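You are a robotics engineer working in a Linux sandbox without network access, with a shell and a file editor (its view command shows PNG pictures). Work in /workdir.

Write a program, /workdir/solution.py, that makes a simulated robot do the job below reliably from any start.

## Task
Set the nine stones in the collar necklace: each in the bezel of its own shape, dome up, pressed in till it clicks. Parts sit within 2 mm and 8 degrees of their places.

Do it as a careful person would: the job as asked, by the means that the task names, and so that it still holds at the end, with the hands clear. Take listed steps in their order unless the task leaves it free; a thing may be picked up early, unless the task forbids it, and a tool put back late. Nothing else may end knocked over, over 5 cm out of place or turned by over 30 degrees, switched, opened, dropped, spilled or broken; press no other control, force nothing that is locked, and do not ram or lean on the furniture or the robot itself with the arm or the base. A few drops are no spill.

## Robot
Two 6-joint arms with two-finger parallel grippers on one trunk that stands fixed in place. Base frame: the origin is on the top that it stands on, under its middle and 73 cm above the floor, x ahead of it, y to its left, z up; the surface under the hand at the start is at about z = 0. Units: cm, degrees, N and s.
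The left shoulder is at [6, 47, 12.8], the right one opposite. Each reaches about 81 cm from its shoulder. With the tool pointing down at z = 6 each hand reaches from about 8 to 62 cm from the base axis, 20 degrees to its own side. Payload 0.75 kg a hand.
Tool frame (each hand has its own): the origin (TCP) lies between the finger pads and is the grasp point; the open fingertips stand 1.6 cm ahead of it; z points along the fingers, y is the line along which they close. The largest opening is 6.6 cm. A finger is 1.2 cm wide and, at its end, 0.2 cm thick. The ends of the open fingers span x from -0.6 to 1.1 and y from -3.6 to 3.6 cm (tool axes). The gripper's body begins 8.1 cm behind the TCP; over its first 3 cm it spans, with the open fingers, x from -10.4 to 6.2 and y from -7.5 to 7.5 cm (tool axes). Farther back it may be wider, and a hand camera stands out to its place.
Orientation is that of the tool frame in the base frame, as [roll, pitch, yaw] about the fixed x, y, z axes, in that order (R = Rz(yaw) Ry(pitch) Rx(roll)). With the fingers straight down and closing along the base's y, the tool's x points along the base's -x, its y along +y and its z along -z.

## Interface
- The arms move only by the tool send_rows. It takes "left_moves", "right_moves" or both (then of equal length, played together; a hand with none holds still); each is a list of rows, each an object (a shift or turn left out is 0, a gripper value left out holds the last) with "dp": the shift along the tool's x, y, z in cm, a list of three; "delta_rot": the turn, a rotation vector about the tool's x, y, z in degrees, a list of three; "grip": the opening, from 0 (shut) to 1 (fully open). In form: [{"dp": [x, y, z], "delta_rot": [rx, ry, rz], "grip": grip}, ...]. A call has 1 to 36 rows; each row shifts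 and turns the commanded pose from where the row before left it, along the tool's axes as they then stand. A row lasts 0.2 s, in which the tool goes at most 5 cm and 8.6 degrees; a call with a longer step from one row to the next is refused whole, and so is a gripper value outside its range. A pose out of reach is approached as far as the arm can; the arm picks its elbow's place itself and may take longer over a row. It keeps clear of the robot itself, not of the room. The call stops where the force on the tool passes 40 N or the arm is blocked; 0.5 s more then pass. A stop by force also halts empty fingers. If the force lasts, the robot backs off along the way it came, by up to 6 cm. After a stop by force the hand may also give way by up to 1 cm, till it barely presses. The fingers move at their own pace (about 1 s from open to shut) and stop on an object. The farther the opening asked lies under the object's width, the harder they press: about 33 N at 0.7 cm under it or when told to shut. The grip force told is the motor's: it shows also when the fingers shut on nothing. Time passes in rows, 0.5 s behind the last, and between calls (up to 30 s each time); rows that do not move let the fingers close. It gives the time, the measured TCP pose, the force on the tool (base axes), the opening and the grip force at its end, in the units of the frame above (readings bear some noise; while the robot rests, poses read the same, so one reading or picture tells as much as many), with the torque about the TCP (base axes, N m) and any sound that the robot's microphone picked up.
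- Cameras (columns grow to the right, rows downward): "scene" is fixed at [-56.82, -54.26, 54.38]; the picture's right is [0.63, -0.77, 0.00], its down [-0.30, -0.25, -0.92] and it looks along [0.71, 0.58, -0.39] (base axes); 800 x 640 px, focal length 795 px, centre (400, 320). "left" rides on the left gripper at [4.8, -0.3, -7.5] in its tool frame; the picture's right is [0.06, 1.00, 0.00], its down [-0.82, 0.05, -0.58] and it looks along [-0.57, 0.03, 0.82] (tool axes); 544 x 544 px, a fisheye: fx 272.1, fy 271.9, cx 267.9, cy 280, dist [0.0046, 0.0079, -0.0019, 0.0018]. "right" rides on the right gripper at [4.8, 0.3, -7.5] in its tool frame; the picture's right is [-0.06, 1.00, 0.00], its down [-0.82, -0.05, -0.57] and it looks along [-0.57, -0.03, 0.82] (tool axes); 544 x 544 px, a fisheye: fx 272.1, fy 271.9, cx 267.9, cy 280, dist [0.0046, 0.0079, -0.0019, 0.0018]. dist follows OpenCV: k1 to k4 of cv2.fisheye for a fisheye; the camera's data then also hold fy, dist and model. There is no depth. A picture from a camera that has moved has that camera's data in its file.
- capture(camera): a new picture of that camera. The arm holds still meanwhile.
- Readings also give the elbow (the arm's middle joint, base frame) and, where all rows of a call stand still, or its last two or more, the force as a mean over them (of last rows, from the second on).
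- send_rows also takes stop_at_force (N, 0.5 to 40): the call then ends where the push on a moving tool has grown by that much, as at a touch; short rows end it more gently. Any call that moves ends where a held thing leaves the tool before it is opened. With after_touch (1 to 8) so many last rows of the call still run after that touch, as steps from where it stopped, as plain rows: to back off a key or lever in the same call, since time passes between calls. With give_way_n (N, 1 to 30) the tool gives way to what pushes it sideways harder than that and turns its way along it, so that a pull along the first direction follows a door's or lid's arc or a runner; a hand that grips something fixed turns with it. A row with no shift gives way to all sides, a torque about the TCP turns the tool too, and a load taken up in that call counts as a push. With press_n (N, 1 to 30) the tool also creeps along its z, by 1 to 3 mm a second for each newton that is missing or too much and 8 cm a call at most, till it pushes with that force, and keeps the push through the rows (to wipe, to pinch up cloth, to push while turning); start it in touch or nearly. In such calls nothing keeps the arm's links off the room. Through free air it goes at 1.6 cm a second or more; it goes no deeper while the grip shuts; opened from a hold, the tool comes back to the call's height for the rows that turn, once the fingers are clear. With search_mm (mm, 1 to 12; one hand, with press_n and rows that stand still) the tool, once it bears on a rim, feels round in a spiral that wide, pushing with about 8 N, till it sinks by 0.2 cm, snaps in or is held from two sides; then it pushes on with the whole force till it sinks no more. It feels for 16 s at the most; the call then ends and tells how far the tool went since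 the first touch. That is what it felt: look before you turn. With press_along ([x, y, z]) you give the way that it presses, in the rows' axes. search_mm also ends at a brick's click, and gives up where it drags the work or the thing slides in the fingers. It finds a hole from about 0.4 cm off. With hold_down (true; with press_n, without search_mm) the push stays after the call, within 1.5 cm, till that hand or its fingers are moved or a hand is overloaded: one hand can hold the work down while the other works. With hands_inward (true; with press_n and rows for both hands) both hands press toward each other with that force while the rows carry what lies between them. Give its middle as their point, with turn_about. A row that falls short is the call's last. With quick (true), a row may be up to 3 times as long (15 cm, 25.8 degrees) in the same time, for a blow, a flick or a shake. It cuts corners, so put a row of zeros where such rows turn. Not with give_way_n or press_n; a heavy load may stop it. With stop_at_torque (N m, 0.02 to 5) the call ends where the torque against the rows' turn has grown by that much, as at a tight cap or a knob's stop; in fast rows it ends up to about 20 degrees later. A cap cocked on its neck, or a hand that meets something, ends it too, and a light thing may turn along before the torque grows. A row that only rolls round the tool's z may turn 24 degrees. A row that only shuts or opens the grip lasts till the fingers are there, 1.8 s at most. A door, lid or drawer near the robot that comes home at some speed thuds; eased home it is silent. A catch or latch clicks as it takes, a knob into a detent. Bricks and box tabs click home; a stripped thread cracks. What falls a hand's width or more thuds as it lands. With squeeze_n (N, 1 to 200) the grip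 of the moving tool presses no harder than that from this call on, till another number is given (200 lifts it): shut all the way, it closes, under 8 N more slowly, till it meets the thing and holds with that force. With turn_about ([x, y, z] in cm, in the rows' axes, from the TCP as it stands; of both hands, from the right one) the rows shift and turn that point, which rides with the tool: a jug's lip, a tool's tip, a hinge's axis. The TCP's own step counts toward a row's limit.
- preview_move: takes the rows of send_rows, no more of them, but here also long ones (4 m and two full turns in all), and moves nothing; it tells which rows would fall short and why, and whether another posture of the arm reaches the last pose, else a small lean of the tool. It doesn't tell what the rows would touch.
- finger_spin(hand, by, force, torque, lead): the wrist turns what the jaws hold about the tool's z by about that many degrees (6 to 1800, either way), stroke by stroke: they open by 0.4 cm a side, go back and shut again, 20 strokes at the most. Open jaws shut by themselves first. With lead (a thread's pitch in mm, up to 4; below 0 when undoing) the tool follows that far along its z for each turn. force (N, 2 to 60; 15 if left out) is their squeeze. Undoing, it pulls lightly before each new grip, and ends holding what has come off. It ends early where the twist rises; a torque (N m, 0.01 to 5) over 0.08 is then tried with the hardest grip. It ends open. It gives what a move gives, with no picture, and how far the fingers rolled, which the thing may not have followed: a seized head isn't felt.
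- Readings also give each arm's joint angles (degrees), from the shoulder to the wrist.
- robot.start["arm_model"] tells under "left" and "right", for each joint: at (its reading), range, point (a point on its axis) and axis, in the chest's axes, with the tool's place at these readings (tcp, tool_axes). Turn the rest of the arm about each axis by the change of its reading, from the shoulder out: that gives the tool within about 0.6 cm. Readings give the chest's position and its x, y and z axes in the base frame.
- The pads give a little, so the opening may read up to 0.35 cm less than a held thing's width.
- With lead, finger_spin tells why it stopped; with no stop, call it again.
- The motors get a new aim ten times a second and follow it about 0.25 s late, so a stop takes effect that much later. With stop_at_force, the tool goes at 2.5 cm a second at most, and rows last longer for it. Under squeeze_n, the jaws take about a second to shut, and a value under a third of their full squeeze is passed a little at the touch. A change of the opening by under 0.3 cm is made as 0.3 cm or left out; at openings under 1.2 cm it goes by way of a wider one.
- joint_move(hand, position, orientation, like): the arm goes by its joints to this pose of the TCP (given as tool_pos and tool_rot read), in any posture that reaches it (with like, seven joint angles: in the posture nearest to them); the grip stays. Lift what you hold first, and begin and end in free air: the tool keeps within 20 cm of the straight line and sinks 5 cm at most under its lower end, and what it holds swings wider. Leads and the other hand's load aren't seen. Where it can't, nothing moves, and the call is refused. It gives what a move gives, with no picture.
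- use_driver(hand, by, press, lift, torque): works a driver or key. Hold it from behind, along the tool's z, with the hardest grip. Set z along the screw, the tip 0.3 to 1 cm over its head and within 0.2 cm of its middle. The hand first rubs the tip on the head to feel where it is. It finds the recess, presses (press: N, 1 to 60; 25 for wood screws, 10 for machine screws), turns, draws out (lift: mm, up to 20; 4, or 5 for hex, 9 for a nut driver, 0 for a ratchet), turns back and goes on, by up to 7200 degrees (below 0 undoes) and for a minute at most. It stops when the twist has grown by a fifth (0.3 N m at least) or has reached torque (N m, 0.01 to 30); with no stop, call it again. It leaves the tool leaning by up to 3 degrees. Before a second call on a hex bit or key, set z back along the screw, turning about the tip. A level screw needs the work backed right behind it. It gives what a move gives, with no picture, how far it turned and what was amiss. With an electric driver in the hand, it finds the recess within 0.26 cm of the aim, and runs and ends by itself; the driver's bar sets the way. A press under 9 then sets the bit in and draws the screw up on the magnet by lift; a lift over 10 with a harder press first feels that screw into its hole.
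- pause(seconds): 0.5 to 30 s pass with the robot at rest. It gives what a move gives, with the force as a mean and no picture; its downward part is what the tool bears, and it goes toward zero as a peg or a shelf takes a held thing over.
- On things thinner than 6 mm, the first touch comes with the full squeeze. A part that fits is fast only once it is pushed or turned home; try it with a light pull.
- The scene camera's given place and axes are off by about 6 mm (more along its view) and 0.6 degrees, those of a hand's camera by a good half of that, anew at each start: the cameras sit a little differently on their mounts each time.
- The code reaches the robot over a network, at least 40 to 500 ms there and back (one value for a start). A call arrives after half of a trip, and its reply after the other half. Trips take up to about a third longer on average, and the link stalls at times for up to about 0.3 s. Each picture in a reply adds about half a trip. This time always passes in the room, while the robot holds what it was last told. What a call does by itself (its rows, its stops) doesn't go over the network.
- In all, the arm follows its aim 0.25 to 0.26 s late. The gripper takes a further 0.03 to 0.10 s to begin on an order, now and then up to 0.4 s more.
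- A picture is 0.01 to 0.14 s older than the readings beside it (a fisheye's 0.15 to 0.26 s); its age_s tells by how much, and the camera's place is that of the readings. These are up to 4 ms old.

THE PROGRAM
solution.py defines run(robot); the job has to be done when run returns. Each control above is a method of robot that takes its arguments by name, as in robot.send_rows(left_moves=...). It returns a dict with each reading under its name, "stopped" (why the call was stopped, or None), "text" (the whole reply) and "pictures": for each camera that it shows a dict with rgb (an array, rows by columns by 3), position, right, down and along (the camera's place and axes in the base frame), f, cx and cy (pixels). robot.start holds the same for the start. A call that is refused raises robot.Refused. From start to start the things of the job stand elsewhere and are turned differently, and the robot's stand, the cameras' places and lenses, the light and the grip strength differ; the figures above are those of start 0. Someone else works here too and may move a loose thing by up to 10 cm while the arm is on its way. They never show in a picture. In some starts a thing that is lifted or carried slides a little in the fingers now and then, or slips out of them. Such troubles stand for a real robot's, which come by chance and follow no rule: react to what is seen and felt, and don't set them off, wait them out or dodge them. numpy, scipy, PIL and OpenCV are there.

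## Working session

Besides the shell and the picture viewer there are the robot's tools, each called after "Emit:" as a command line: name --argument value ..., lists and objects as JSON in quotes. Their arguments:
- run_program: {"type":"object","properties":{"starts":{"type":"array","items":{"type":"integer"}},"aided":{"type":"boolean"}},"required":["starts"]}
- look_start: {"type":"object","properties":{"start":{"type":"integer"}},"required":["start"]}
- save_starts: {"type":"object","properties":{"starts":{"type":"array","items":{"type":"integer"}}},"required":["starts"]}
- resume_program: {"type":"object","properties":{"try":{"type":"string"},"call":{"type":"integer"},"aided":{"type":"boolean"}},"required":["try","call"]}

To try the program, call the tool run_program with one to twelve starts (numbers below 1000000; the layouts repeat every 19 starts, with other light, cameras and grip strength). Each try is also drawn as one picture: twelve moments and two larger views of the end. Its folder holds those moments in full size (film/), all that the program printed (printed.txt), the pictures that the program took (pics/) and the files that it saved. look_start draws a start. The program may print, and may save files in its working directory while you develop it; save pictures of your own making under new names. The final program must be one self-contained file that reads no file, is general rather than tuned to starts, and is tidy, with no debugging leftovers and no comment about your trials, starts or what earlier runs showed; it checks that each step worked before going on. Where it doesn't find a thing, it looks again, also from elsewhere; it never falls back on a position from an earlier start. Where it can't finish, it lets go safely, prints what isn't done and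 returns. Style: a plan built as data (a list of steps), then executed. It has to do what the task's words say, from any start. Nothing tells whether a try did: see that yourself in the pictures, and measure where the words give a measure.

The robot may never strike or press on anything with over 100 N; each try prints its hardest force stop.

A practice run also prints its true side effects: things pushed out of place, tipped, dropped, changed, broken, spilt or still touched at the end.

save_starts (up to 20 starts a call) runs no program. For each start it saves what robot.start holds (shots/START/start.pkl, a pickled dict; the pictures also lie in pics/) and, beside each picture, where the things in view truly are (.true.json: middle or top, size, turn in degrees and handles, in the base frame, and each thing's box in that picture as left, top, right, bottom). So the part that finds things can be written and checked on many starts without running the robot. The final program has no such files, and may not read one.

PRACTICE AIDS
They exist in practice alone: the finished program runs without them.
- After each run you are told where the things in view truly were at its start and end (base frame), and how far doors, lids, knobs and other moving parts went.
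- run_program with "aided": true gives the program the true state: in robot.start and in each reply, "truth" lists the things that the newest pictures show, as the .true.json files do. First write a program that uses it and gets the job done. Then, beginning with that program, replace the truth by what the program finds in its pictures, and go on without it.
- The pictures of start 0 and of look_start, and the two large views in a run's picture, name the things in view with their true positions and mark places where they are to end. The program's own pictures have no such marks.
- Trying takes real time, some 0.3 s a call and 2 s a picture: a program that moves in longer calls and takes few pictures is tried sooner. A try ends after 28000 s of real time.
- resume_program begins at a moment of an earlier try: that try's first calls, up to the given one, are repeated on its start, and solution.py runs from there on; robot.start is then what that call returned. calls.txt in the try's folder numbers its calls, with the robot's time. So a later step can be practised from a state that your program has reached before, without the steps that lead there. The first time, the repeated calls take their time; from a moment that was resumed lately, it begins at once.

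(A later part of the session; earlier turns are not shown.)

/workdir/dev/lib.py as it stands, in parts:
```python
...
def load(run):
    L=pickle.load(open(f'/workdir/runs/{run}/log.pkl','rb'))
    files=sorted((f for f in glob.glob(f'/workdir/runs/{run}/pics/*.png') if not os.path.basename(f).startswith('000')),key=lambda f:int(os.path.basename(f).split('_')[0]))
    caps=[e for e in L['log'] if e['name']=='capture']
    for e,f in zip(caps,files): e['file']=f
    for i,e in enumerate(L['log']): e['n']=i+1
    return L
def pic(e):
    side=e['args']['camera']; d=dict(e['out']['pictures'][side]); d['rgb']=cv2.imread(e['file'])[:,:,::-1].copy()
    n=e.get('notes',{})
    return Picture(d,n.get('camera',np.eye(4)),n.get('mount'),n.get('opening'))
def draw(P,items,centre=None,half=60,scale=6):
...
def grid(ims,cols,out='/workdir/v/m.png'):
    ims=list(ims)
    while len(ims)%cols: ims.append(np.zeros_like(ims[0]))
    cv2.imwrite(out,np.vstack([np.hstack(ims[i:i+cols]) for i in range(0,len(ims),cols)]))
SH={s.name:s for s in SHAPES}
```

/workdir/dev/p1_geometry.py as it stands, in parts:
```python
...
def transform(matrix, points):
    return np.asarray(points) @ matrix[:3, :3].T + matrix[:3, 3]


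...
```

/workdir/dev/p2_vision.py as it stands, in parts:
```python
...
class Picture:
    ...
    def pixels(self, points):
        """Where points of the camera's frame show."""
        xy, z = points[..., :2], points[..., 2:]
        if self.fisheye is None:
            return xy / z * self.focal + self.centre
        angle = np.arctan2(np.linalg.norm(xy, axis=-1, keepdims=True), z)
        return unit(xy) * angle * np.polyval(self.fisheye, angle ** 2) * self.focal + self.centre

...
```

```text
truly, at the start (base frame, cm): teardrop stone middle [32.0, -21.5, 1.6], turned 139.0 degrees; oval stone middle [21.0, 10.2, 1.6], turned 155.0 degrees; oval stone middle [24.4, -25.2, 1.6], turned -97.0 degrees; square stone middle [23.0, -19.3, 1.6], turned 152.0 degrees; square stone middle [11.6, 19.6, 1.6], turned -45.0 degrees; hexagonal stone middle [15.0, 11.4, 1.6], turned -149.0 degrees; hexagonal stone middle [15.5, -21.6, 1.6], turned -137.0 degrees; round stone middle [33.9, 15.9, 1.6], turned -63.0 degrees; round stone middle [15.0, -27.5, 1.6], turned -90.0 degrees; collar necklace middle [22.5, -5.5, 1.9], turned -90.0 degrees; grey bead board middle [22.5, -5.5, 0.6], turned -90.0 degrees
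truly, at the end (base frame, cm): teardrop stone middle [16.7, -5.5, 3.3], turned -91.0 degrees; oval stone middle [17.8, -2.3, 3.3], turned -90.0 degrees; oval stone middle [17.8, -8.7, 3.3], turned -90.0 degrees; square stone middle [19.7, -11.2, 3.3], turned -92.0 degrees; square stone middle [19.7, 0.2, 3.3], turned 90.0 degrees; hexagonal stone middle [22.3, 1.7, 3.3], turned -30.0 degrees; hexagonal stone middle [22.3, -12.7, 3.3], turned -90.0 degrees; round stone middle [25.2, 2.1, 3.3], turned -76.0 degrees; round stone middle [25.2, -13.1, 3.3], turned -73.0 degrees
 0.43  -0.27 164.89]
#367 t=509 STEP lower_in  round left [34.02 16.11  0.89] bezel 7
   #368 t=511 l move [25.85  2.02  4.04] -163 err [-0.11 -0.13  0.1  -0.03 -0.21 -0.17] F [ 0.5 -1.3  2.9] w 1.56
   #369 t=513 l move [25.85  2.02  3.44] -163 err [ 0.05 -0.   -0.02 -0.03 -0.21  0.12] F [-0.1  0.   2.7] w 1.56
   #370 t=514 l touch [25.85  2.02  2.86] -163 err [ 0.04 -0.02  0.17 -0.07 -0.11  0.11] F [ 1.2 -1.4  6.5] w 1.56
   #371 t=515 l grip 2.26 moved [-0.02  0.02 -0.09] w 2.26 0.1
   #372 t=517 l move [25.87  2.02  4.14] -163 err [ 0.06 -0.12  0.   -0.09 -0.04  0.02] F [-0.5  0.6 -4.5] w 2.26
   #373 t=518 l move [25.93  1.9   5.8 ] -163 err [-0.01  0.05 -0.    0.1   0.03  0.02] F [ 0.4  1.1 -3.4] w 2.26
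#373 t=518 STEP check_seat  round left [34.02 16.11  0.89] bezel 7
   #374 t=518 l calib pts 125 match 0.98 pred miss [-0.01 -0.   -0.05 -0.11 -0.23 -0.2 ]
   #374 t=518 fit_stone round match 0.87 vs guess [ 0.12  0.02 -0.01  0.81 -5.64 -0.  ] world [25.95  2.02  2.74  1.03 -5.39  2.36]
#374 t=518 STEP press  round left [34.02 16.11  0.89] bezel 7
   #377 t=521 l move [25.84  2.    5.8 ] -163 err [ 0.   -0.06  0.09 -0.09  0.03 -0.  ] F [ 5.  -9.2 -0.9] w 0.0
   #378 t=522 l move [25.84  2.    5.  ] -163 err [-0.05  0.04 -0.12  0.19  0.13 -0.02] F [ 0.3 -2.   2.9] w 0.0
   #379 t=524 l move [25.84  2.    4.4 ] -163 err [-0.05  0.05  0.05  0.1   0.1  -0.02] F [-0.1 -1.3  2.6] w 0.0
   #380 t=526 l touch [25.84  2.    4.  ] -163 err [-0.05 -0.01  0.09  0.    0.07 -0.03] F [ 0.9 -1.6  6.8] w 0.0
   #381 t=528 l push 8 err [-0.06 -0.02  0.02 -0.03  0.17 -0.03] F [ 0.   -1.82 12.2 ]
   #382 TEXT ['heard: snap'] None
   #382 t=529 l push 20 err [-0.08  0.   -0.09 -0.03  0.17 -0.03] F [ 2.21 -5.59 23.02]
   #383 t=531 l push 0 err [-0.03  0.15 -0.08  0.32  0.08 -0.03] F [-0.75  0.95 -1.51]
   #384 t=533 l move [25.84  2.    4.9 ] -163 err [ 0.02 -0.01 -0.07  0.23  0.04 -0.02] F [ 0.4  0.7 -3.6] w 0.0
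   #385 t=534 l move [25.84  2.    5.8 ] -163 err [ 0.03  0.02 -0.01  0.23  0.04 -0.  ] F [ 0.   0.4 -3.7] w 0.0
#385 t=534 STEP inspect 
   #387 t=537 l move [20.37  1.29 10.  ] 180 err [ 0.11  0.06  0.34 -0.73 -0.15  0.36] F [ 1.3 -5.  -2.4] w 6.6
   #388 t=537 l calib pts 213 match 0.94 pred miss [ 0.01  0.01 -0.01  0.09 -0.14  0.05]
    necklace [23.37 -5.71  0.    0.    0.    2.16] loose []
   #390 t=542 l move [32. 47. 20.] 180 err [-0.1  -0.08 -0.17 -0.01  0.18  0.13] F [-5.8 -1.  -2.5] w 6.6
Set: 9
wall 1382 in pictures 649 n 36 in moves 715 clock 542.1

start 15: the program ran to its end; ended at 486 s after 369 calls; force stops 0; side effects: none; picture: runs/016_start15/film.png
truly, at the start (base frame, cm): teardrop stone middle [19.3, -26.9, 1.6], turned 175.0 degrees; oval stone middle [33.3, 12.3, 1.6], turned 75.0 degrees; oval stone middle [32.1, -24.0, 1.6], turned 94.0 degrees; square stone middle [22.5, -21.6, 1.6], turned -173.0 degrees; square stone middle [6.3, 15.3, 0.7], turned 52.0 degrees; hexagonal stone middle [16.1, 12.3, 1.6], turned -17.0 degrees; hexagonal stone middle [27.2, -26.1, 1.6], turned 171.0 degrees; round stone middle [30.9, 16.0, 1.6], turned -147.0 degrees; round stone middle [30.5, -30.7, 1.6], turned 98.0 degrees; collar necklace middle [22.5, -5.5, 1.9], turned -90.0 degrees; grey bead board middle [22.5, -5.5, 0.6], turned -90.0 degrees
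truly, at the end (base frame, cm): teardrop stone middle [16.7, -5.5, 3.3], turned -89.0 degrees; oval stone middle [17.8, -2.3, 3.3], turned -89.0 degrees; oval stone middle [17.8, -8.7, 3.3], turned 91.0 degrees; square stone middle [19.7, -11.2, 3.3], turned -90.0 degrees; square stone middle [19.7, 0.3, 3.3], turned 0.0 degrees; hexagonal stone middle [22.3, 1.7, 3.3], turned -30.0 degrees; hexagonal stone middle [22.3, -12.7, 3.3], turned -150.0 degrees; round stone middle [25.2, 2.1, 3.3], turned -159.0 degrees; round stone middle [25.2, -13.1, 3.3], turned 114.0 degrees
0.01 -0.15 -0.1  -0.26  0.02 -0.11] F [-1.5 -0.8  1. ] w 1.51
   #347 t=458 r move [ 26.16 -12.45   4.14] 167 err [ 0.02  0.03 -0.03  0.16  0.04 -0.18] F [-0.4 -1.1 -4.3] w 1.51
   #348 t=460 r move [ 26.16 -12.45   3.54] 167 err [-0.01 -0.02 -0.09 -0.06 -0.02 -0.11] F [0.9 0.2 3.3] w 1.51
   #349 t=461 r touch [ 26.16 -12.45   2.96] 167 err [ 0.07  0.    0.09 -0.06 -0.04 -0.02] F [ 1.  -2.3  7.6] w 1.51
   #350 t=462 r grip 2.21 moved [ 0.04  0.12 -0.03] w 2.23 0.3
   #351 t=464 r move [ 26.27 -12.32   4.22] 167 err [ 0.06  0.13 -0.07  0.01  0.02  0.04] F [-0.5 -0.4 -4.3] w 2.21
   #352 t=465 r move [ 26.32 -12.19   5.8 ] 167 err [ 0.03  0.    0.04 -0.01 -0.07 -0.04] F [ 0.4 -0.4 -3.7] w 2.21
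#352 t=465 STEP check_seat  round right [ 31.95 -29.96   0.9 ] bezel 8
   #353 t=465 r calib pts 145 match 1.00 pred miss [ 0.03 -0.01 -0.04  0.12  0.06  0.07]
   #353 t=465 fit_stone round match 0.95 vs guess [ 0.07  0.03  0.    0.68 -3.07 -0.  ] world [ 26.27 -12.44   2.76   0.6   -3.12   1.45]
#353 t=465 STEP press  round right [ 31.95 -29.96   0.9 ] bezel 8
   #356 t=467 r move [ 26.24 -12.48   5.8 ] 167 err [ 0.09  0.08  0.16  0.39 -0.26 -0.49] F [ 2.6  6.6 -0.8] w 0.0
   #357 t=469 r move [ 26.24 -12.48   5.  ] 167 err [ 0.   -0.09  0.1  -0.08 -0.07 -0.52] F [0.7 0.7 2.6] w 0.0
   #358 t=470 r move [ 26.24 -12.48   4.4 ] 167 err [ 0.02 -0.05 -0.    0.01 -0.1  -0.45] F [0.8 1.6 2.7] w 0.0
   #359 t=472 r touch [ 26.24 -12.48   4.  ] 167 err [ 0.02 -0.03  0.1   0.01 -0.11 -0.46] F [1.8 1.  6.1] w 0.0
   #360 t=473 r push 8 err [ 0.02 -0.04  0.02  0.11 -0.15 -0.06] F [ 1.24  1.36 13.11]
   #361 TEXT ['heard: snap'] None
   #361 t=475 r push 20 err [ 0.02 -0.07 -0.06  0.13 -0.05 -0.06] F [ 0.75 -0.63 22.21]
   #362 t=477 r push 0 err [-0.04 -0.11 -0.1  -0.04  0.09 -0.06] F [ 0.04 -0.02 -0.96]
   #363 t=478 r move [ 26.24 -12.48   4.9 ] 167 err [-0.02 -0.04 -0.08 -0.06  0.01 -0.03] F [-0.5 -0.4 -4.5] w 0.0
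   #364 t=480 r move [ 26.24 -12.48   5.8 ] 167 err [-0.05  0.01  0.05  0.34 -0.07  0.01] F [ 0.3  0.2 -4. ] w 0.0
#364 t=480 STEP inspect 
   #366 t=482 r move [ 20.28 -11.94  10.  ] 180 err [-0.15 -0.04 -0.06  0.13 -0.01 -0.33] F [-0.6 -0.2 -3.2] w 6.6
   #367 t=482 r calib pts 210 match 1.00 pred miss [-0.03 -0.03  0.05 -0.13 -0.12 -0.01]
    necklace [23.28 -4.94  0.    0.    0.    1.52] loose []
   #369 t=486 r move [ 32. -47.  20.] 180 err [0.36 0.07 0.1  0.05 0.03 0.13] F [-5.1  1.  -4. ] w 6.6
Set: 9
wall 1323 in pictures 667 n 36 in moves 639 clock 486.3

start 16: the program ran to its end; ended at 464 s after 346 calls; force stops 0; side effects: none; picture: runs/016_start16/film.png
truly, at the start (base frame, cm): teardrop stone middle [22.5, -17.0, 1.6], turned -55.0 degrees; oval stone middle [31.0, 25.1, 1.6], turned -17.0 degrees; oval stone middle [15.5, -11.0, 1.6], turned -70.0 degrees; square stone middle [31.7, -12.9, 1.6], turned 60.0 degrees; square stone middle [11.8, 26.3, 1.6], turned 176.0 degrees; hexagonal stone middle [22.5, 25.6, 1.6], turned -172.0 degrees; hexagonal stone middle [26.5, -11.0, 1.6], turned -50.0 degrees; round stone middle [26.8, 22.4, 1.6], turned 176.0 degrees; round stone middle [29.4, -20.5, 1.6], turned -162.0 degrees; collar necklace middle [22.5, 4.5, 1.9], turned -90.0 degrees; grey bead board middle [22.5, 4.5, 0.6], turned -90.0 degrees
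truly, at the end (base frame, cm): teardrop stone middle [16.7, 4.5, 3.3], turned -90.0 degrees; oval stone middle [17.8, 7.7, 3.3], turned 89.0 degrees; oval stone middle [17.8, 1.3, 3.3], turned -91.0 degrees; square stone middle [19.7, -1.3, 3.3], turned 1.0 degrees; square stone middle [19.7, 10.2, 3.3], turned 88.0 degrees; hexagonal stone middle [22.3, 11.7, 3.3], turned 150.0 degrees; hexagonal stone middle [22.3, -2.8, 3.3], turned -150.0 degrees; round stone middle [25.2, 12.1, 3.3], turned 159.0 degrees; round stone middle [25.2, -3.1, 3.3], turned -151.0 degrees
0.02  -0.35   0.42  -0.24 164.85]
#323 t=432 STEP lower_in  round left [27.27 22.39  0.89] bezel 7
   #324 t=434 l move [25.02 12.16  4.05] -168 err [ 0.02  0.13 -0.1   0.32 -0.06  0.02] F [-0.3 -0.3  1.6] w 1.57
   #325 t=435 l move [25.02 12.16  3.45] -168 err [-0.04  0.05 -0.05  0.08  0.19  0.14] F [ 1.2 -1.7  1.5] w 1.57
   #326 t=437 l touch [25.02 12.16  2.87] -168 err [ 0.02 -0.    0.19  0.    0.07  0.16] F [0.3 0.1 9.5] w 1.57
   #327 t=438 l grip 2.27 moved [-0.09  0.   -0.23] w 2.27 0.0
   #328 t=440 l move [24.96 12.15  4.02] -168 err [-0.01 -0.1   0.12 -0.21 -0.    0.05] F [ 0.1  0.  -3. ] w 2.27
   #329 t=441 l move [24.95 12.05  5.8 ] -168 err [-0.02 -0.03  0.02  0.07  0.15  0.03] F [-1.   0.1 -4.5] w 2.27
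#329 t=441 STEP check_seat  round left [27.27 22.39  0.89] bezel 7
   #330 t=441 l calib pts 145 match 1.00 pred miss [ 0.    0.03 -0.01 -0.19 -0.02 -0.07]
   #330 t=441 fit_stone round match 0.90 vs guess [ 0.07  0.02 -0.03  0.7  -4.6  -0.  ] world [25.15 12.17  2.7   0.78 -4.6  -2.74]
#330 t=441 STEP press  round left [27.27 22.39  0.89] bezel 7
   #333 t=444 l move [25.09 12.19  5.8 ] -168 err [ 0.15  0.13  0.05 -0.12 -0.13 -0.09] F [ 2.  -3.4 -1.4] w 0.0
   #334 t=445 l move [25.09 12.19  5.  ] -168 err [ 0.05 -0.04 -0.03  0.07 -0.01 -0.36] F [0.3 0.1 2.2] w 0.0
   #335 t=447 l move [25.09 12.19  4.4 ] -168 err [ 0.03 -0.01 -0.   -0.01 -0.14 -0.33] F [ 0.3 -1.6  2.3] w 0.0
   #336 t=448 l touch [25.09 12.19  4.  ] -168 err [ 0.    0.01  0.13 -0.1  -0.16 -0.32] F [0.8 0.7 5.8] w 0.0
   #337 t=450 l push 8 err [-0.01 -0.01  0.05 -0.12 -0.06 -0.32] F [-0.21  1.27 13.42]
   #338 TEXT ['heard: snap'] None
   #338 t=452 l push 20 err [ 0.01  0.03 -0.01 -0.02 -0.05 -0.32] F [ 0.86  0.69 23.99]
   #339 t=454 l push 0 err [-0.02 -0.01 -0.06 -0.13  0.04 -0.22] F [ 0.76 -0.76 -0.51]
   #340 t=455 l move [25.09 12.19  4.9 ] -168 err [-0.    0.04 -0.03 -0.12 -0.05 -0.25] F [-0.5  0.2 -4.3] w 0.0
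   #341 t=457 l move [25.09 12.19  5.8 ] -168 err [ 0.03 -0.01 -0.06 -0.13 -0.03 -0.29] F [ 0.7  1.5 -4.1] w 0.0
#341 t=457 STEP inspect 
   #343 t=459 l move [18.96 11.73 10.  ] 180 err [-0.12 -0.03 -0.03 -0.21 -0.04  0.25] F [-1.1  1.1 -4. ] w 6.59
   #344 t=459 l calib pts 212 match 0.90 pred miss [0.01 0.04 0.01 0.07 0.18 0.02]
    necklace [21.96  4.73  0.    0.    0.   -2.8 ] loose []
   #346 t=464 l move [32. 47. 20.] 180 err [ 0.16 -0.12 -0.   -0.08  0.08  0.26] F [-4.3 -1.2 -4.3] w 6.59
Set: 9
wall 1297 in pictures 620 n 37 in moves 658 clock 463.7
```

```bash
cd /workdir; for s in 1 3 5 6 7 9 10 12 13 14 15 16; do echo == $s $(grep -c snap runs/016_start$s/printed.txt) prev $(grep -c preview runs/016_start$s/printed.txt); grep -E "Trying|TEXT" runs/016_start$s/printed.txt | grep -v "heard: snap" | cut -c1-220; done; cd dev;  python3 inhand.py $(cd ../runs; ls -d 016_*) | awk '{ if ($0 !~ /\[/ || $0 ~ /mean/) print; else { gsub(/[\[\]]/,""); if ($7>2 || $9<0.58 || ($1-$4)^2>0.04|| ($3-$6)^2>0.04 || $1^2>0.03 || $3^2>0.04) print } }'
```

```text
== 1 9 prev 0
== 3 9 prev 0
== 5 9 prev 0
== 6 9 prev 0
Trying again: a round stone isn't in its bezel.
== 7 9 prev 0
== 9 9 prev 0
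== 10 9 prev 0
== 12 9 prev 0
== 13 9 prev 0
== 14 9 prev 0
Trying again: the left hand didn't get to [18.7 -2.7  3.4].
== 15 9 prev 0
== 16 9 prev 0
teardrop
oval
square
  0.07 -0.1   0.23  0.03 -0.08  0.27  1.    0.4   0.6 
hexagonal
  0.07  0.01  0.22  0.02  0.02  0.31  0.    0.07  0.74
round
 -0.12 -0.03 -0.08 -0.09 -0.03 -0.06  3.    0.62  0.78
mean [-0.04 -0.01  0.   -0.04 -0.    0.01  0.35  0.43  0.79] std [0.05 0.05 0.06 0.06 0.06 0.07 0.57 0.23 0.09]
```

```bash
cd /workdir; grep -n -B32 -A30 "Trying" runs/016_start6/printed.txt | cut -c1-190; echo ======; grep -n -B14 -A22 "Trying" runs/016_start14/printed.txt | cut -c1-190
```

```text
368-   #346 t=508 l move [22.4  11.81  4.4 ] -148 err [ 0.06 -0.01 -0.01  0.01 -0.12  0.2 ] F [0.8 0.  2.5] w 0.0
369-   #347 t=510 l touch [22.4  11.81  4.  ] -148 err [ 0.09 -0.06  0.12  0.01 -0.12  0.2 ] F [ 0.7 -1.1  3.9] w 0.0
370-   #348 t=512 l push 8 err [ 0.08 -0.06  0.04 -0.1   0.05  0.31] F [ 0.48 -0.74 10.72]
371-   #349 TEXT ['heard: snap'] None
372-   #349 t=513 l push 20 err [ 0.04 -0.   -0.08 -0.01  0.1   0.31] F [ 1.17 -2.92 20.28]
373-   #350 t=515 l push 0 err [ 0.03  0.07 -0.1   0.19  0.35  0.2 ] F [ 0.57 -1.91 -0.88]
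374-   #351 t=517 l move [22.4  11.81  4.9 ] -148 err [ 0.04  0.03  0.04 -0.07  0.19  0.2 ] F [ 0.4 -0.3 -3.7] w 0.0
375-   #352 t=518 l move [22.4  11.81  5.8 ] -148 err [-0.04 -0.15  0.06 -0.15  0.14 -0.1 ] F [ 0.7 -0.4 -4.1] w 0.0
376-#352 t=518 STEP pick_up  round left [23.05 19.28  0.9 ] bezel 7
377-   #355 t=521 l move [23.05 19.28  5.8 ] -148 err [ 0.1  -0.16 -0.02  0.01  0.25  0.3 ] F [ 3.2 -5.  -0.4] w 6.6
378-   #356 t=521 measure_stone round match 0.74 [23.08 19.4   0.9   0.    0.   -0.  ]
379-   #359 t=524 l move [23.08 19.4   4.8 ] -150 err [ 0.02  0.02 -0.08  0.08 -0.04  0.49] F [-0.4 -0.4  2.9] w 2.69
380-   #360 t=526 l move [23.08 19.4   2.65] -150 err [ 0.01  0.02  0.    0.08 -0.04  0.39] F [1.  0.  3.3] w 2.69
381-   #361 t=527 l move [23.08 19.4   1.3 ] -150 err [-0.02 -0.02 -0.13  0.11  0.1   0.19] F [0.2 1.1 0.9] w 2.69
382-   #362 t=528 l grip 0.00 moved [-0.02 -0.01 -0.01] w 1.53 33.3
383-    held [ -0.05   0.    -0.25   0.     0.   165.  ]
384-#362 t=528 STEP carry  round left [23.08 19.4   0.9 ] bezel 7
385-   #364 t=530 l move [23.04 19.37  5.4 ] -150 err [-0.   -0.05  0.09  0.05 -0.08 -0.21] F [ 0.4  0.4 -3.2] w 1.53
386-   #365 t=533 l move [25.23 12.18  5.25] -164 err [-0.1  -0.03 -0.17 -0.15 -0.03  0.11] F [-2.6  4.9 -0.4] w 1.53
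387-   #366 t=533 fit_stone round match 0.94 vs guess [-0.02  0.01 -0.02  0.02  0.05 -0.  ] world [25.15 12.18  4.81 -0.13  0.02  0.78]
388-   #366 t=533 l calib pts 151 match 0.99 pred miss [ 0.02  0.01  0.01  0.04 -0.15 -0.07]
389-    held [ -0.04  -0.01  -0.25   0.15   0.06 164.93]
390-#366 t=533 STEP lower_in  round left [23.08 19.4   0.9 ] bezel 7
391-   #367 t=535 l move [25.25 12.18  3.95] -164 err [-0.    0.09 -0.03 -0.19 -0.16 -0.06] F [-0.4 -1.4  1.8] w 1.53
392-   #368 t=536 l move [25.25 12.18  3.35] -164 err [ 0.05  0.03  0.09  0.   -0.1  -0.06] F [-0.1  0.9  1. ] w 1.53
393-   #369 t=538 l touch [25.25 12.18  2.77] -164 err [ 0.02 -0.02  0.2  -0.09 -0.13 -0.06] F [1.3 0.8 8.5] w 1.53
394-   #370 t=539 l grip 2.23 moved [0.02 0.01 0.01] w 2.23 0.1
395-   #371 t=541 l move [25.28 12.17  4.19] -164 err [-0.05  0.01  0.06 -0.13  0.07 -0.1 ] F [ 0.1  0.1 -3.5] w 2.23
396-   #372 t=542 l move [25.23 12.18  5.8 ] -164 err [-0.03  0.    0.12 -0.    0.   -0.1 ] F [ 0.3  0.9 -3.5] w 2.23
397-#372 t=542 STEP check_seat  round left [23.08 19.4   0.9 ] bezel 7
398-   #373 t=542 l calib pts 159 match 1.00 pred miss [ 0.01  0.02  0.01 -0.09 -0.11 -0.02]
399-   #373 t=542 fit_stone round match 0.61 vs guess [ 0.19  0.07 -0.04  4.11 -8.63 -0.  ] world [25.47 12.24  2.66  4.25 -8.5   0.68]
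400:Trying again: a round stone isn't in its bezel.
401-#373 t=542 STEP recover 
402-   #374 t=544 l grip 2.93 moved [ 0.05 -0.08  0.14] w 2.93 0.1
403-   #375 t=546 l move [25.24 12.11  7.25] -165 err [-0.04  0.1   0.09  0.07  0.13 -0.  ] F [ 0.9 -0.2 -4. ] w 2.93
404-   #376 t=547 l move [25.21 12.2   5.8 ] -165 err [-0.05  0.01  0.16 -0.07 -0.13  0.  ] F [ 0.1 -0.7  2.2] w 2.93
405-    necklace [22.61  4.56  0.    0.    0.    0.67] loose [('r', [25.3, 12.2, 2.7])]
406-#376 t=547 STEP pick_up  round left [25.29 12.15  2.75] bezel 7
407-   #379 t=550 l move [25.29 12.15  5.8 ] -165 err [-0.07  0.01 -0.01 -0.2   0.06  0.  ] F [-2.6  5.2  0.4] w 6.6
408-   #380 t=550 measure_stone round match 0.80 [25.3  12.21  2.74  0.    0.    0.  ]
409-   #383 t=552 l move [25.3  12.21  5.69] -165 err [-0.04 -0.02  0.08 -0.1   0.09 -0.13] F [-0.6  0.5  1.2] w 2.69
410-   #384 t=554 l move [25.3  12.21  4.49] -165 err [ 0.01  0.05  0.01  0.12  0.05 -0.12] F [-0.4 -0.6  2.8] w 2.69
411-   #385 t=555 l move [25.3  12.21  3.14] -165 err [ 0.05  0.02 -0.1   0.22  0.08 -0.12] F [ 1.  -1.2  2.2] w 2.69
412-   #386 t=556 l grip 0.00 moved [ 0.   -0.02 -0.02] w 1.55 33.4
413-    held [  0.05   0.    -0.28   0.     0.   165.  ]
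414-#386 t=556 STEP carry  round left [25.3  12.21  2.74] bezel 7
415-   #388 t=558 l move [25.33 12.21  5.28] -164 err [-0.04  0.04 -0.09 -0.07 -0.   -0.69] F [-0.5 -0.8 -3.4] w 1.55
416-   #389 t=558 fit_stone round match 0.92 vs guess [ 0.02  0.02 -0.03  0.   -0.32 -0.  ] world [25.26 12.26  4.87 -0.07 -0.32 -0.02]
417-   #389 t=558 l calib pts 153 match 0.99 pred miss [ 0.01 -0.03 -0.    0.02 -0.05 -0.09]
418-    held [  0.02   0.02  -0.31   0.53  -0.04 164.92]
419-#389 t=558 STEP lower_in  round left [25.3  12.21  2.74] bezel 7
420-   #390 t=561 l move [25.3  12.22  4.01] -164 err [-0.08  0.03 -0.15  0.16 -0.01 -0.08] F [ 0.4 -0.3  2.1] w 1.55
421-   #391 t=562 l move [25.3  12.22  3.41] -164 err [-0.06  0.   -0.06  0.26  0.02 -0.08] F [ 0.7 -0.5  2.7] w 1.55
422-   #392 t=564 l touch [25.3  12.22  2.83] -164 err [ 0.01 -0.09  0.19  0.19 -0.11 -0.07] F [-0.9  0.7  6.5] w 1.55
423-   #393 t=566 l grip 2.25 moved [ 0.04  0.01 -0.  ] w 2.25 0.1
424-   #394 t=568 l move [25.35 12.14  4.22] -164 err [ 0.08 -0.14 -0.02 -0.19 -0.05 -0.  ] F [-0.2 -0.2 -4.3] w 2.25
425-   #395 t=570 l move [25.43 12.    5.8 ] -164 err [ 0.05 -0.08  0.02  0.1   0.03 -0.  ] F [-1.1 -0.3 -3.7] w 2.25
426-#395 t=570 STEP check_seat  round left [25.3  12.21  2.74] bezel 7
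427-   #396 t=570 l calib pts 159 match 1.00 pred miss [ 0.01 -0.01  0.02 -0.03 -0.06  0.08]
428-   #396 t=570 fit_stone round match 0.77 vs guess [ 0.07 -0.02 -0.01  0.5  -3.62  0.  ] world [25.35 12.19  2.67  0.54 -3.56  0.59]
429-#396 t=570 STEP press  round left [25.3  12.21  2.74] bezel 7
430-   #399 t=572 l move [25.28 12.2   5.8 ] -164 err [-0.   -0.01  0.08 -0.1   0.07 -0.  ] F [ 4.4 -5.3 -1.1] w 0.0
======
230-   #217 t=306 l move [21.25  9.69  5.4 ] -110 err [ 0.23 -0.2   0.1  -0.6  -0.38 -0.01] F [-0.1 -0.1 -4.7] w 1.66
231-   #219 t=316 l move [18.64 -2.67  5.35] 2 err [ 0.19 -0.12  0.22 -0.7  -0.24  0.35] F [-0.4  1.7 -0.2] w 1.66
232-   #220 t=316 fit_stone oval match 0.64 vs guess [-0.07 -0.02  0.01 -0.18  0.31 -1.89] world [18.71 -2.81  5.24 -0.88  0.07  0.62]
233-   #220 t=316 l calib pts 272 match 0.90 pred miss [ 0.05  0.09 -0.02  0.08 -0.    0.1 ]
234-    held [-0.1   0.01 -0.34 -0.1   0.26 -1.83]
235-#220 t=316 STEP lower_in  oval left [21.27  9.74  0.88] bezel 1
236-   #221 t=319 l move [18.69 -2.67  4.04] 4 err [-0.03  0.11  0.09  0.26  0.35 -0.45] F [ 1.2 -1.6  2.4] w 1.66
237-   #222 t=320 l move [18.69 -2.67  3.44] 4 err [-0.01  0.15 -0.01  0.5  -0.03 -0.36] F [ 0.4 -0.9  2.4] w 1.66
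238-   #223 t=322 l move [18.69 -2.67  4.04] 4 err [ 0.13 -0.18  0.09 -0.38 -0.34 -0.06] F [ 1.  -2.1 -4. ] w 1.66
239-   #224 t=323 l move [18.69 -2.67  3.44] 4 err [ 0.    0.13 -0.08  0.11 -0.18  0.03] F [ 0.4 -1.   1.8] w 1.66
240-   #225 t=325 l move [18.69 -2.67  4.04] 4 err [ 0.08 -0.1  -0.03 -0.28 -0.33  0.04] F [ 0.  -3.4 -3.4] w 1.66
241-   #226 t=326 l move [18.69 -2.67  3.44] 4 err [ 0.    0.16 -0.09  0.3  -0.16  0.03] F [ 0.4 -2.3  2.4] w 1.66
242-   #227 t=328 l move [18.69 -2.67  4.04] 4 err [-0.1   0.07  0.04 -0.33  0.07  0.14] F [ 0.7 -2.7 -3.5] w 1.66
243-   #228 t=329 l move [18.69 -2.67  3.44] 4 err [-0.   -0.22  0.4  -0.91 -0.1   0.13] F [-0.8  1.5  1.5] w 1.66
244:Trying again: the left hand didn't get to [18.7 -2.7  3.4].
245-#228 t=329 STEP recover 
246-   #231 t=331 l move [18.69 -2.9   5.8 ] 4 err [-0.03  0.2  -0.01  0.1   0.    0.03] F [ 0.4  0.5 -3.7] w 1.66
247-   #232 t=333 l move [15.25  2.59  5.8 ] 4 err [ 0.    0.26 -0.19  0.43  0.16 -0.25] F [  2.4 -10.1  -0.9] w 1.66
248-#232 t=333 STEP put_down  oval left [21.27  9.74  0.88] bezel 1
249-   #233 t=335 l move [15.25  2.59  3.64] 4 err [-0.2   0.03 -0.11  0.43  0.17 -0.28] F [ 1.2 -1.4  1.9] w 1.66
250-   #234 t=336 l move [15.25  2.59  3.04] 4 err [ 0.01  0.05 -0.22  0.23  0.16  0.1 ] F [ 0.7 -2.3  2.7] w 1.66
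251-   #235 t=338 l touch [15.25  2.59  2.69] 4 err [ 0.03  0.09 -0.02  0.14  0.04  0.1 ] F [ 1.5 -6.2  3.6] w 1.66
252-   #236 t=339 l grip 2.36 moved [-0.05  0.04  0.  ] w 2.37 0.1
253-   #237 t=340 l move [15.22  2.72  3.87] 4 err [ 0.09 -0.11  0.04 -0.17 -0.23 -0.08] F [ 1.2  0.  -4.8] w 2.37
254-   #238 t=342 l move [15.31  2.6   5.8 ] 4 err [ 0.01 -0.04 -0.05  0.   -0.01  0.03] F [ 0.7  0.2 -3.5] w 2.37
255-   #239 t=343 l grip 3.07 moved [ 0.07 -0.11  0.16] w 3.07 0.1
256-   #240 t=344 l move [15.39  2.45  7.11] 4 err [ 0.02 -0.15 -0.07  0.1   0.    0.02] F [ 1.2  0.1 -3.8] w 3.07
257-   #241 t=346 l move [15.41  2.31  5.8 ] 4 err [-0.06  0.2  -0.03 -0.    0.01 -0.13] F [ 0.3 -1.5  2.7] w 3.07
258-    necklace [23.37 -5.71  0.    0.    0.    2.16] loose [('h', [15.3, 10.6, 0.9]), ('r', [34.0, 16.4, 0.9]), ('s', [11.2, 19.0, 0.0]), ('o', [15.1, 2.6, 2.4])]
259-#241 t=346 STEP pick_up  oval left [15.14  2.59  2.4 ] bezel 1
260-   #244 t=348 l move [15.14  2.59  5.8 ] 4 err [-0.08 -0.08 -0.11 -0.05 -0.11  0.1 ] F [ 1.1 -4.8 -0.6] w 6.55
261-   #245 t=348 measure_stone oval match 0.94 [ 15.18   2.7    2.41   0.     0.   179.96]
262-   #248 t=350 l move [15.18  2.7   5.36] -0 err [ 0.    0.1   0.03 -0.01 -0.12  0.81] F [ 0.9 -8.2 -1.2] w 2.76
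263-   #249 t=352 l move [15.18  2.7   4.16] -0 err [-0.02  0.1   0.1  -0.11 -0.11  0.49] F [ 0.5 -0.8  2.8] w 2.76
264-   #250 t=353 l move [15.18  2.7   2.81] -0 err [ 0.02 -0.08  0.01 -0.11 -0.1   0.47] F [ 0.  -2.1  3.4] w 2.76
265-   #251 t=354 l grip 0.00 moved [-0.   -0.   -0.02] w 1.64 28.1
266-    held [-0.02  0.   -0.39  0.    0.    0.  ]
```

```bash
cd /workdir; grep -E "STEP (pick_up|carry)|held|touch|fit_stone|grip 0.00" runs/015_start11/printed.txt | sed -n 17,44p | cut -c1-170; for d in runs/015_* runs/016_*; do echo $d $(grep -c "STEP carry" $d/printed.txt) $(grep -A12 "STEP lower_in" $d/printed.txt | grep touch | awk '{for(i=1;i<=NF;i++) if($i=="err"){s=$0; sub(/.*err \[/,"",s); split(s,a," "); printf "%s ",a[3]}}'); done
```

```text
   #80 t=107 fit_stone oval match 0.88 vs guess [ 0.01  0.02  0.05  1.82  0.84 -3.91] world [16.88  1.54  2.76  1.85  0.88 -6.59]
   #86 t=113 r touch [16.9  1.5  4. ] -0 err [-0.01 -0.04  0.12 -0.03 -0.03 -0.1 ] F [-1.5 -5.4  3.6] w 0.0
#91 t=122 STEP pick_up  square right [ 27.4  -13.29   0.9 ] bezel 4
   #101 t=131 r grip 0.00 moved [ 0.01  0.01 -0.03] w 1.68 24.8
    held [  0.06   0.    -0.25   0.     0.   -90.  ]
#101 t=131 STEP carry  square right [ 27.33 -13.31   0.89] bezel 4
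   #106 t=142 fit_stone square match 0.52 vs guess [ 0.02  0.12 -0.09 -0.33 -0.52  2.35] world [18.62 -0.89  4.81 -0.3  -0.3  -0.31]
    held [  0.17  -0.05  -0.31  -0.17   0.05 -87.75]
   #109 t=147 r touch [18.62 -1.29  2.83] 85 err [ 0.06  0.07  0.39  0.24 -0.16 -0.11] F [1.4 0.9 9.1] w 1.68
   #113 t=151 fit_stone square match 0.79 vs guess [-0.02 -0.03  0.05 -3.42  0.28 -2.35] world [18.66 -1.18  2.73 -3.54 -0.09 -4.84]
   #119 t=157 r touch [18.69 -1.12  4.  ] 100 err [-0.06  0.01  0.07 -0.05  0.05 -0.14] F [0.7 1.6 6.2] w 0.0
#124 t=166 STEP pick_up  hexagonal right [ 31.6 -11.2   0.9] bezel 6
   #134 t=175 r grip 0.00 moved [-0.01  0.   -0.04] w 1.79 25.2
    held [   0.04    0.     -0.36   -0.     -0.   -150.  ]
#134 t=175 STEP carry  hexagonal right [ 31.6  -11.11   0.9 ] bezel 6
   #138 t=180 fit_stone hexagonal match 0.69 vs guess [-0.08  0.03 -0.08 -0.09 -0.91 -0.32] world [21.2  -2.69  4.81 -0.37 -0.81 -3.53]
    held [   0.12    0.01   -0.42   -0.75   -0.15 -150.38]
   #141 t=184 r touch [21.35 -2.79  2.94] 148 err [-0.04  0.07  0.42  0.21  0.06 -0.01] F [-0.9 -0.9  8.8] w 1.79
   #145 t=188 fit_stone hexagonal match 0.93 vs guess [ 0.03  0.02  0.08 -0.86 -0.99 -0.01] world [21.31 -2.73  2.76 -0.85 -1.23 -2.62]
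   #151 t=194 r touch [21.24 -2.74  4.  ] 148 err [ 0.04 -0.    0.09  0.11  0.14 -0.11] F [0.7 1.4 4.9] w 0.0
#156 t=202 STEP pick_up  round right [ 13.4  -17.06   0.9 ] bezel 8
   #166 t=211 r grip 0.00 moved [ 0.05 -0.07 -0.05] w 1.56 24.6
    held [   0.03    0.     -0.28   -0.     -0.   -165.  ]
#166 t=211 STEP carry  round right [ 13.23 -17.15   0.89] bezel 8
   #170 t=216 fit_stone round match 0.74 vs guess [ 0.02 -0.   -0.    0.15  0.25  0.  ] world [24.34 -3.29  4.98  0.18  0.1  -2.66]
    held [  -0.03   -0.     -0.34    0.43   -0.36 -164.77]
   #179 t=229 r touch [24.08 -3.22  2.86] 162 err [ 0.04 -0.04  0.15  0.16 -0.21  0.1 ] F [-1.8 -4.4  2.9] w 1.54
   #183 t=232 fit_stone round match 0.90 vs guess [ 0.1  -0.02 -0.01  0.8  -4.63 -0.  ] world [24.17 -3.26  2.71  0.53 -4.47 -2.94]
runs/015_start0 9 0.22 0.12 0.21 0.2 0.15 0.19 0.15 0.2 0.15
runs/015_start11 9 0.18 0.21 0.39 0.42 0.15 0.29 0.17 0.23 0.11
runs/015_start17 10 0.28 0.18 0.31 0.14 0.18 0.2 0.16 0.2 0.14
runs/015_start2 9 0.24 0.16 0.23 0.2 0.1 0.22 0.2 0.19 0.16
runs/015_start4 9 0.22 0.13 0.27 0.24 0.13 0.2 0.23 0.2 0.08
runs/015_start8 10 0.17 0.25 0.26 0.26 0.22 0.13 0.3 0.2 0.16
runs/016_start1 9 0.22 0.23 0.2 0.26 0.12 0.22 0.18 0.41 0.15
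runs/016_start10 9 0.25 0.21 0.18 0.23 0.09 0.14 0.22 0.18 0.21
runs/016_start12 9 0.2 0.25 0.2 0.24 0.12 0.17 0.16 0.25 0.1
runs/016_start13 9 0.18 0.17 0.22 0.24 0.12 0.27 0.15 0.19 0.12
runs/016_start14 10 0.18 0.21 0.29 0.21 0.12 0.15 0.19 0.21 0.17
runs/016_start15 9 0.23 0.24 0.28 0.19 0.22 0.19 0.16 0.17 0.09
runs/016_start16 9 0.25 0.19 0.24 0.24 0.14 0.21 0.16 0.16 0.19
runs/016_start3 9 0.22 0.16 0.24 0.25 0.17 0.17 0.18 0.23 0.18
runs/016_start5 9 0.21 0.21 0.19 0.29 0.12 0.19 0.17 0.21 0.18
runs/016_start6 10 0.2 0.24 0.19 0.26 0.1 0.17 0.07 0.15 0.2 0.19
runs/016_start7 9 0.24 0.22 0.19 0.22 0.14 0.22 0.15 0.19 0.15
runs/016_start9 9 0.2 0.16 0.38 0.23 0.14 0.17 0.14 0.21 0.15
```

```bash
cd /workdir/dev; cat > ov.py <<'E'
from lib import *
ims=[]
for run in sys.argv[2:]:
    L=load(run)
    for e in L['log']:
        if e['name']=='capture' and 'fits' in e:
            for f in e['fits']:
                if f[0]==sys.argv[1]:
                    P=pic(e); px=P.pixels(transform(f[2],SH[f[0]].mesh))
                    im=draw(P,[(px,(0,255,0),'hull')],px.mean(0),45,4)
                    cv2.putText(im,'%s %s %.2f'%(run[4:],e['tag'],f[3]),(3,14),0,.5,(255,255,255),1); ims.append(im)
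grid(ims[:12],4)
E
python3 ov.py square 015_start11 015_start8; cat collect.py fitmesh.py
```

```text
from lib import *
D=[]
for run in sys.argv[1:]:
    L=load(run)
    cs=[t for t in L['start']['truth'] if 'collar' in t['name']]
    if not cs: continue
    C=np.array(cs[0]['centre']); N=None; empty=list(range(9))
    Ns=[e['notes']['necklace'] for e in L['log'] if e.get('notes',{}).get('necklace') is not None]; N=Ns[0]
    for i,e in enumerate(L['log']):
        n=e.get('notes',{})
        if e['name']=='capture' and 'camera' in n and 'fits' in e and e['tag'] in ('carry','pick_up'):
            f=e['fits'][0]; sh=SH[f[0]]; P=pic(e)
            fit=fit_necklace(P,N,necklace_edges([BEZELS[j] for j in empty]),0)
            ok=fit.match>.8 and fit.points>100
            cam=inverse(fit.pose) if ok and e['tag']=='carry' else inverse(N)@P.camera
            S=cam@f[2]; mid=transform(S,[0,0,.7])
            t=min((t for t in e['out']['truth'] if f[0] in t['name']),key=lambda t:np.linalg.norm(np.array(t['centre'])-[C[0],C[1],0]-mid))
            if t['tilt']<=2 and not (e['tag']=='pick_up' and t['centre'][2]>3.2):
                T=level(np.array(t['centre'])-[C[0],C[1],.7],yaw_of(S))
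                corners=P.pixels(transform(f[2],sh.mesh)); hull=cv2.convexHull(np.float32(corners),returnPoints=False)[:,0]
                first,second,share,normals=trace(corners[hull],2.0)
                px=corners[hull[first]]*(1-share)+corners[hull[second]]*share
                col=np.stack([profiles(p,px,normals,3) for p in P.chroma],-1); inner=[np.median(sample(p,(px+px.mean(0))/2)) for p in P.chroma]
                off,found=steepest_fall(np.sum(col*unit(inner-col[:,-1])[:,None],-1),3,2.5)
                if e['tag']=='carry': found&=abs(normals[:,0])<0.8
                P.rgb=P.grey=P.chroma=None
                D.append(dict(shape=f[0],tag=e['tag'],cam=cam,T=T,px=(px+normals*off[:,None])[found],nrm=normals[found],P=P.__dict__))
        if 'empty' in n: empty=n['empty']
pickle.dump(D,open('mesh.pkl','wb')); print(len(D))
from lib import *
D=pickle.load(open('mesh.pkl','rb'))
names=list(SH)
for d in D:
    P=Picture.__new__(Picture); P.__dict__.update(d['P']); d['Pic']=P
def mesh(sh,p,k):
    dz,inset,ch,wall,table,ex=p[:6]; seen=sh.outline+p[6+k]*unit(sh.outline)
    rings=[with_z(seen-inset*unit(sh.outline),0),with_z(seen,ch)]
    for a in np.radians([0,15,30,45,60,89]):
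        rings.append(with_z(seen*(table+(1-table)*np.cos(a)**ex),wall+(1.4-wall)*np.sin(a)**ex))
    return np.vstack(rings)+[0,0,dz]
def one(d,M,sig):
    seen=inverse(d['cam'])@d['T']; P=d['Pic']
    c=P.pixels(transform(seen,M)); r=(d['px']*d['nrm']).sum(1)-(c@d['nrm'].T).max(0)
    c0=P.pixels(transform(seen,[[0,0,.7],[.01,0,.7],[0,.01,.7],[0,0,.71]])); J=d['nrm']@((c0[1:]-c0[0])/.01).T
    w=np.full(len(r),0.35); A=np.vstack([J*w[:,None],np.eye(3)/sig]); b=np.r_[np.clip(r,-6,6)*w,0,0,0]
    x=np.linalg.lstsq(A,b,rcond=None)[0]
    return b-A@x,x,(inverse(d['cam'])@d['T'])
def res(p,free,full=False):
    q=P0.copy(); q[free]=p
    Ms={n:mesh(SH[n],q,k) for k,n in enumerate(names)}
    o=[one(d,Ms[d['shape']],0.04 if d['tag']=='carry' else 0.1) for d in D]
    return o if full else np.concatenate([x[0] for x in o])
P0=np.r_[0,0,.15,.94,.505,1.43,[-.014]*5]
for free in ([6,7,8,9,10],[0,6,7,8,9,10],[1,3,6,7,8,9,10],[0,1,3,6,7,8,9,10],[0,1,2,3,4,5,6,7,8,9,10]):
    r=optimize.least_squares(res,P0[free]+.001,args=(free,),loss='soft_l1',f_scale=.5,diff_step=None,x_scale=.1,max_nfev=15)
    q=P0.copy(); q[free]=r.x; print(np.round(q,3).tolist(),'cost %.1f'%r.cost)
    o=res(r.x,free,True)
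    for tag in ('carry','pick_up'):
        print('   ',tag,[ (n[:3],np.mean([ (d['cam'][:3,:3].T@d['T'][:3,:3]@x[1]) for d,x in zip(D,o) if d['tag']==tag and d['shape']==n],0).round(2).tolist()) for n in names])
```

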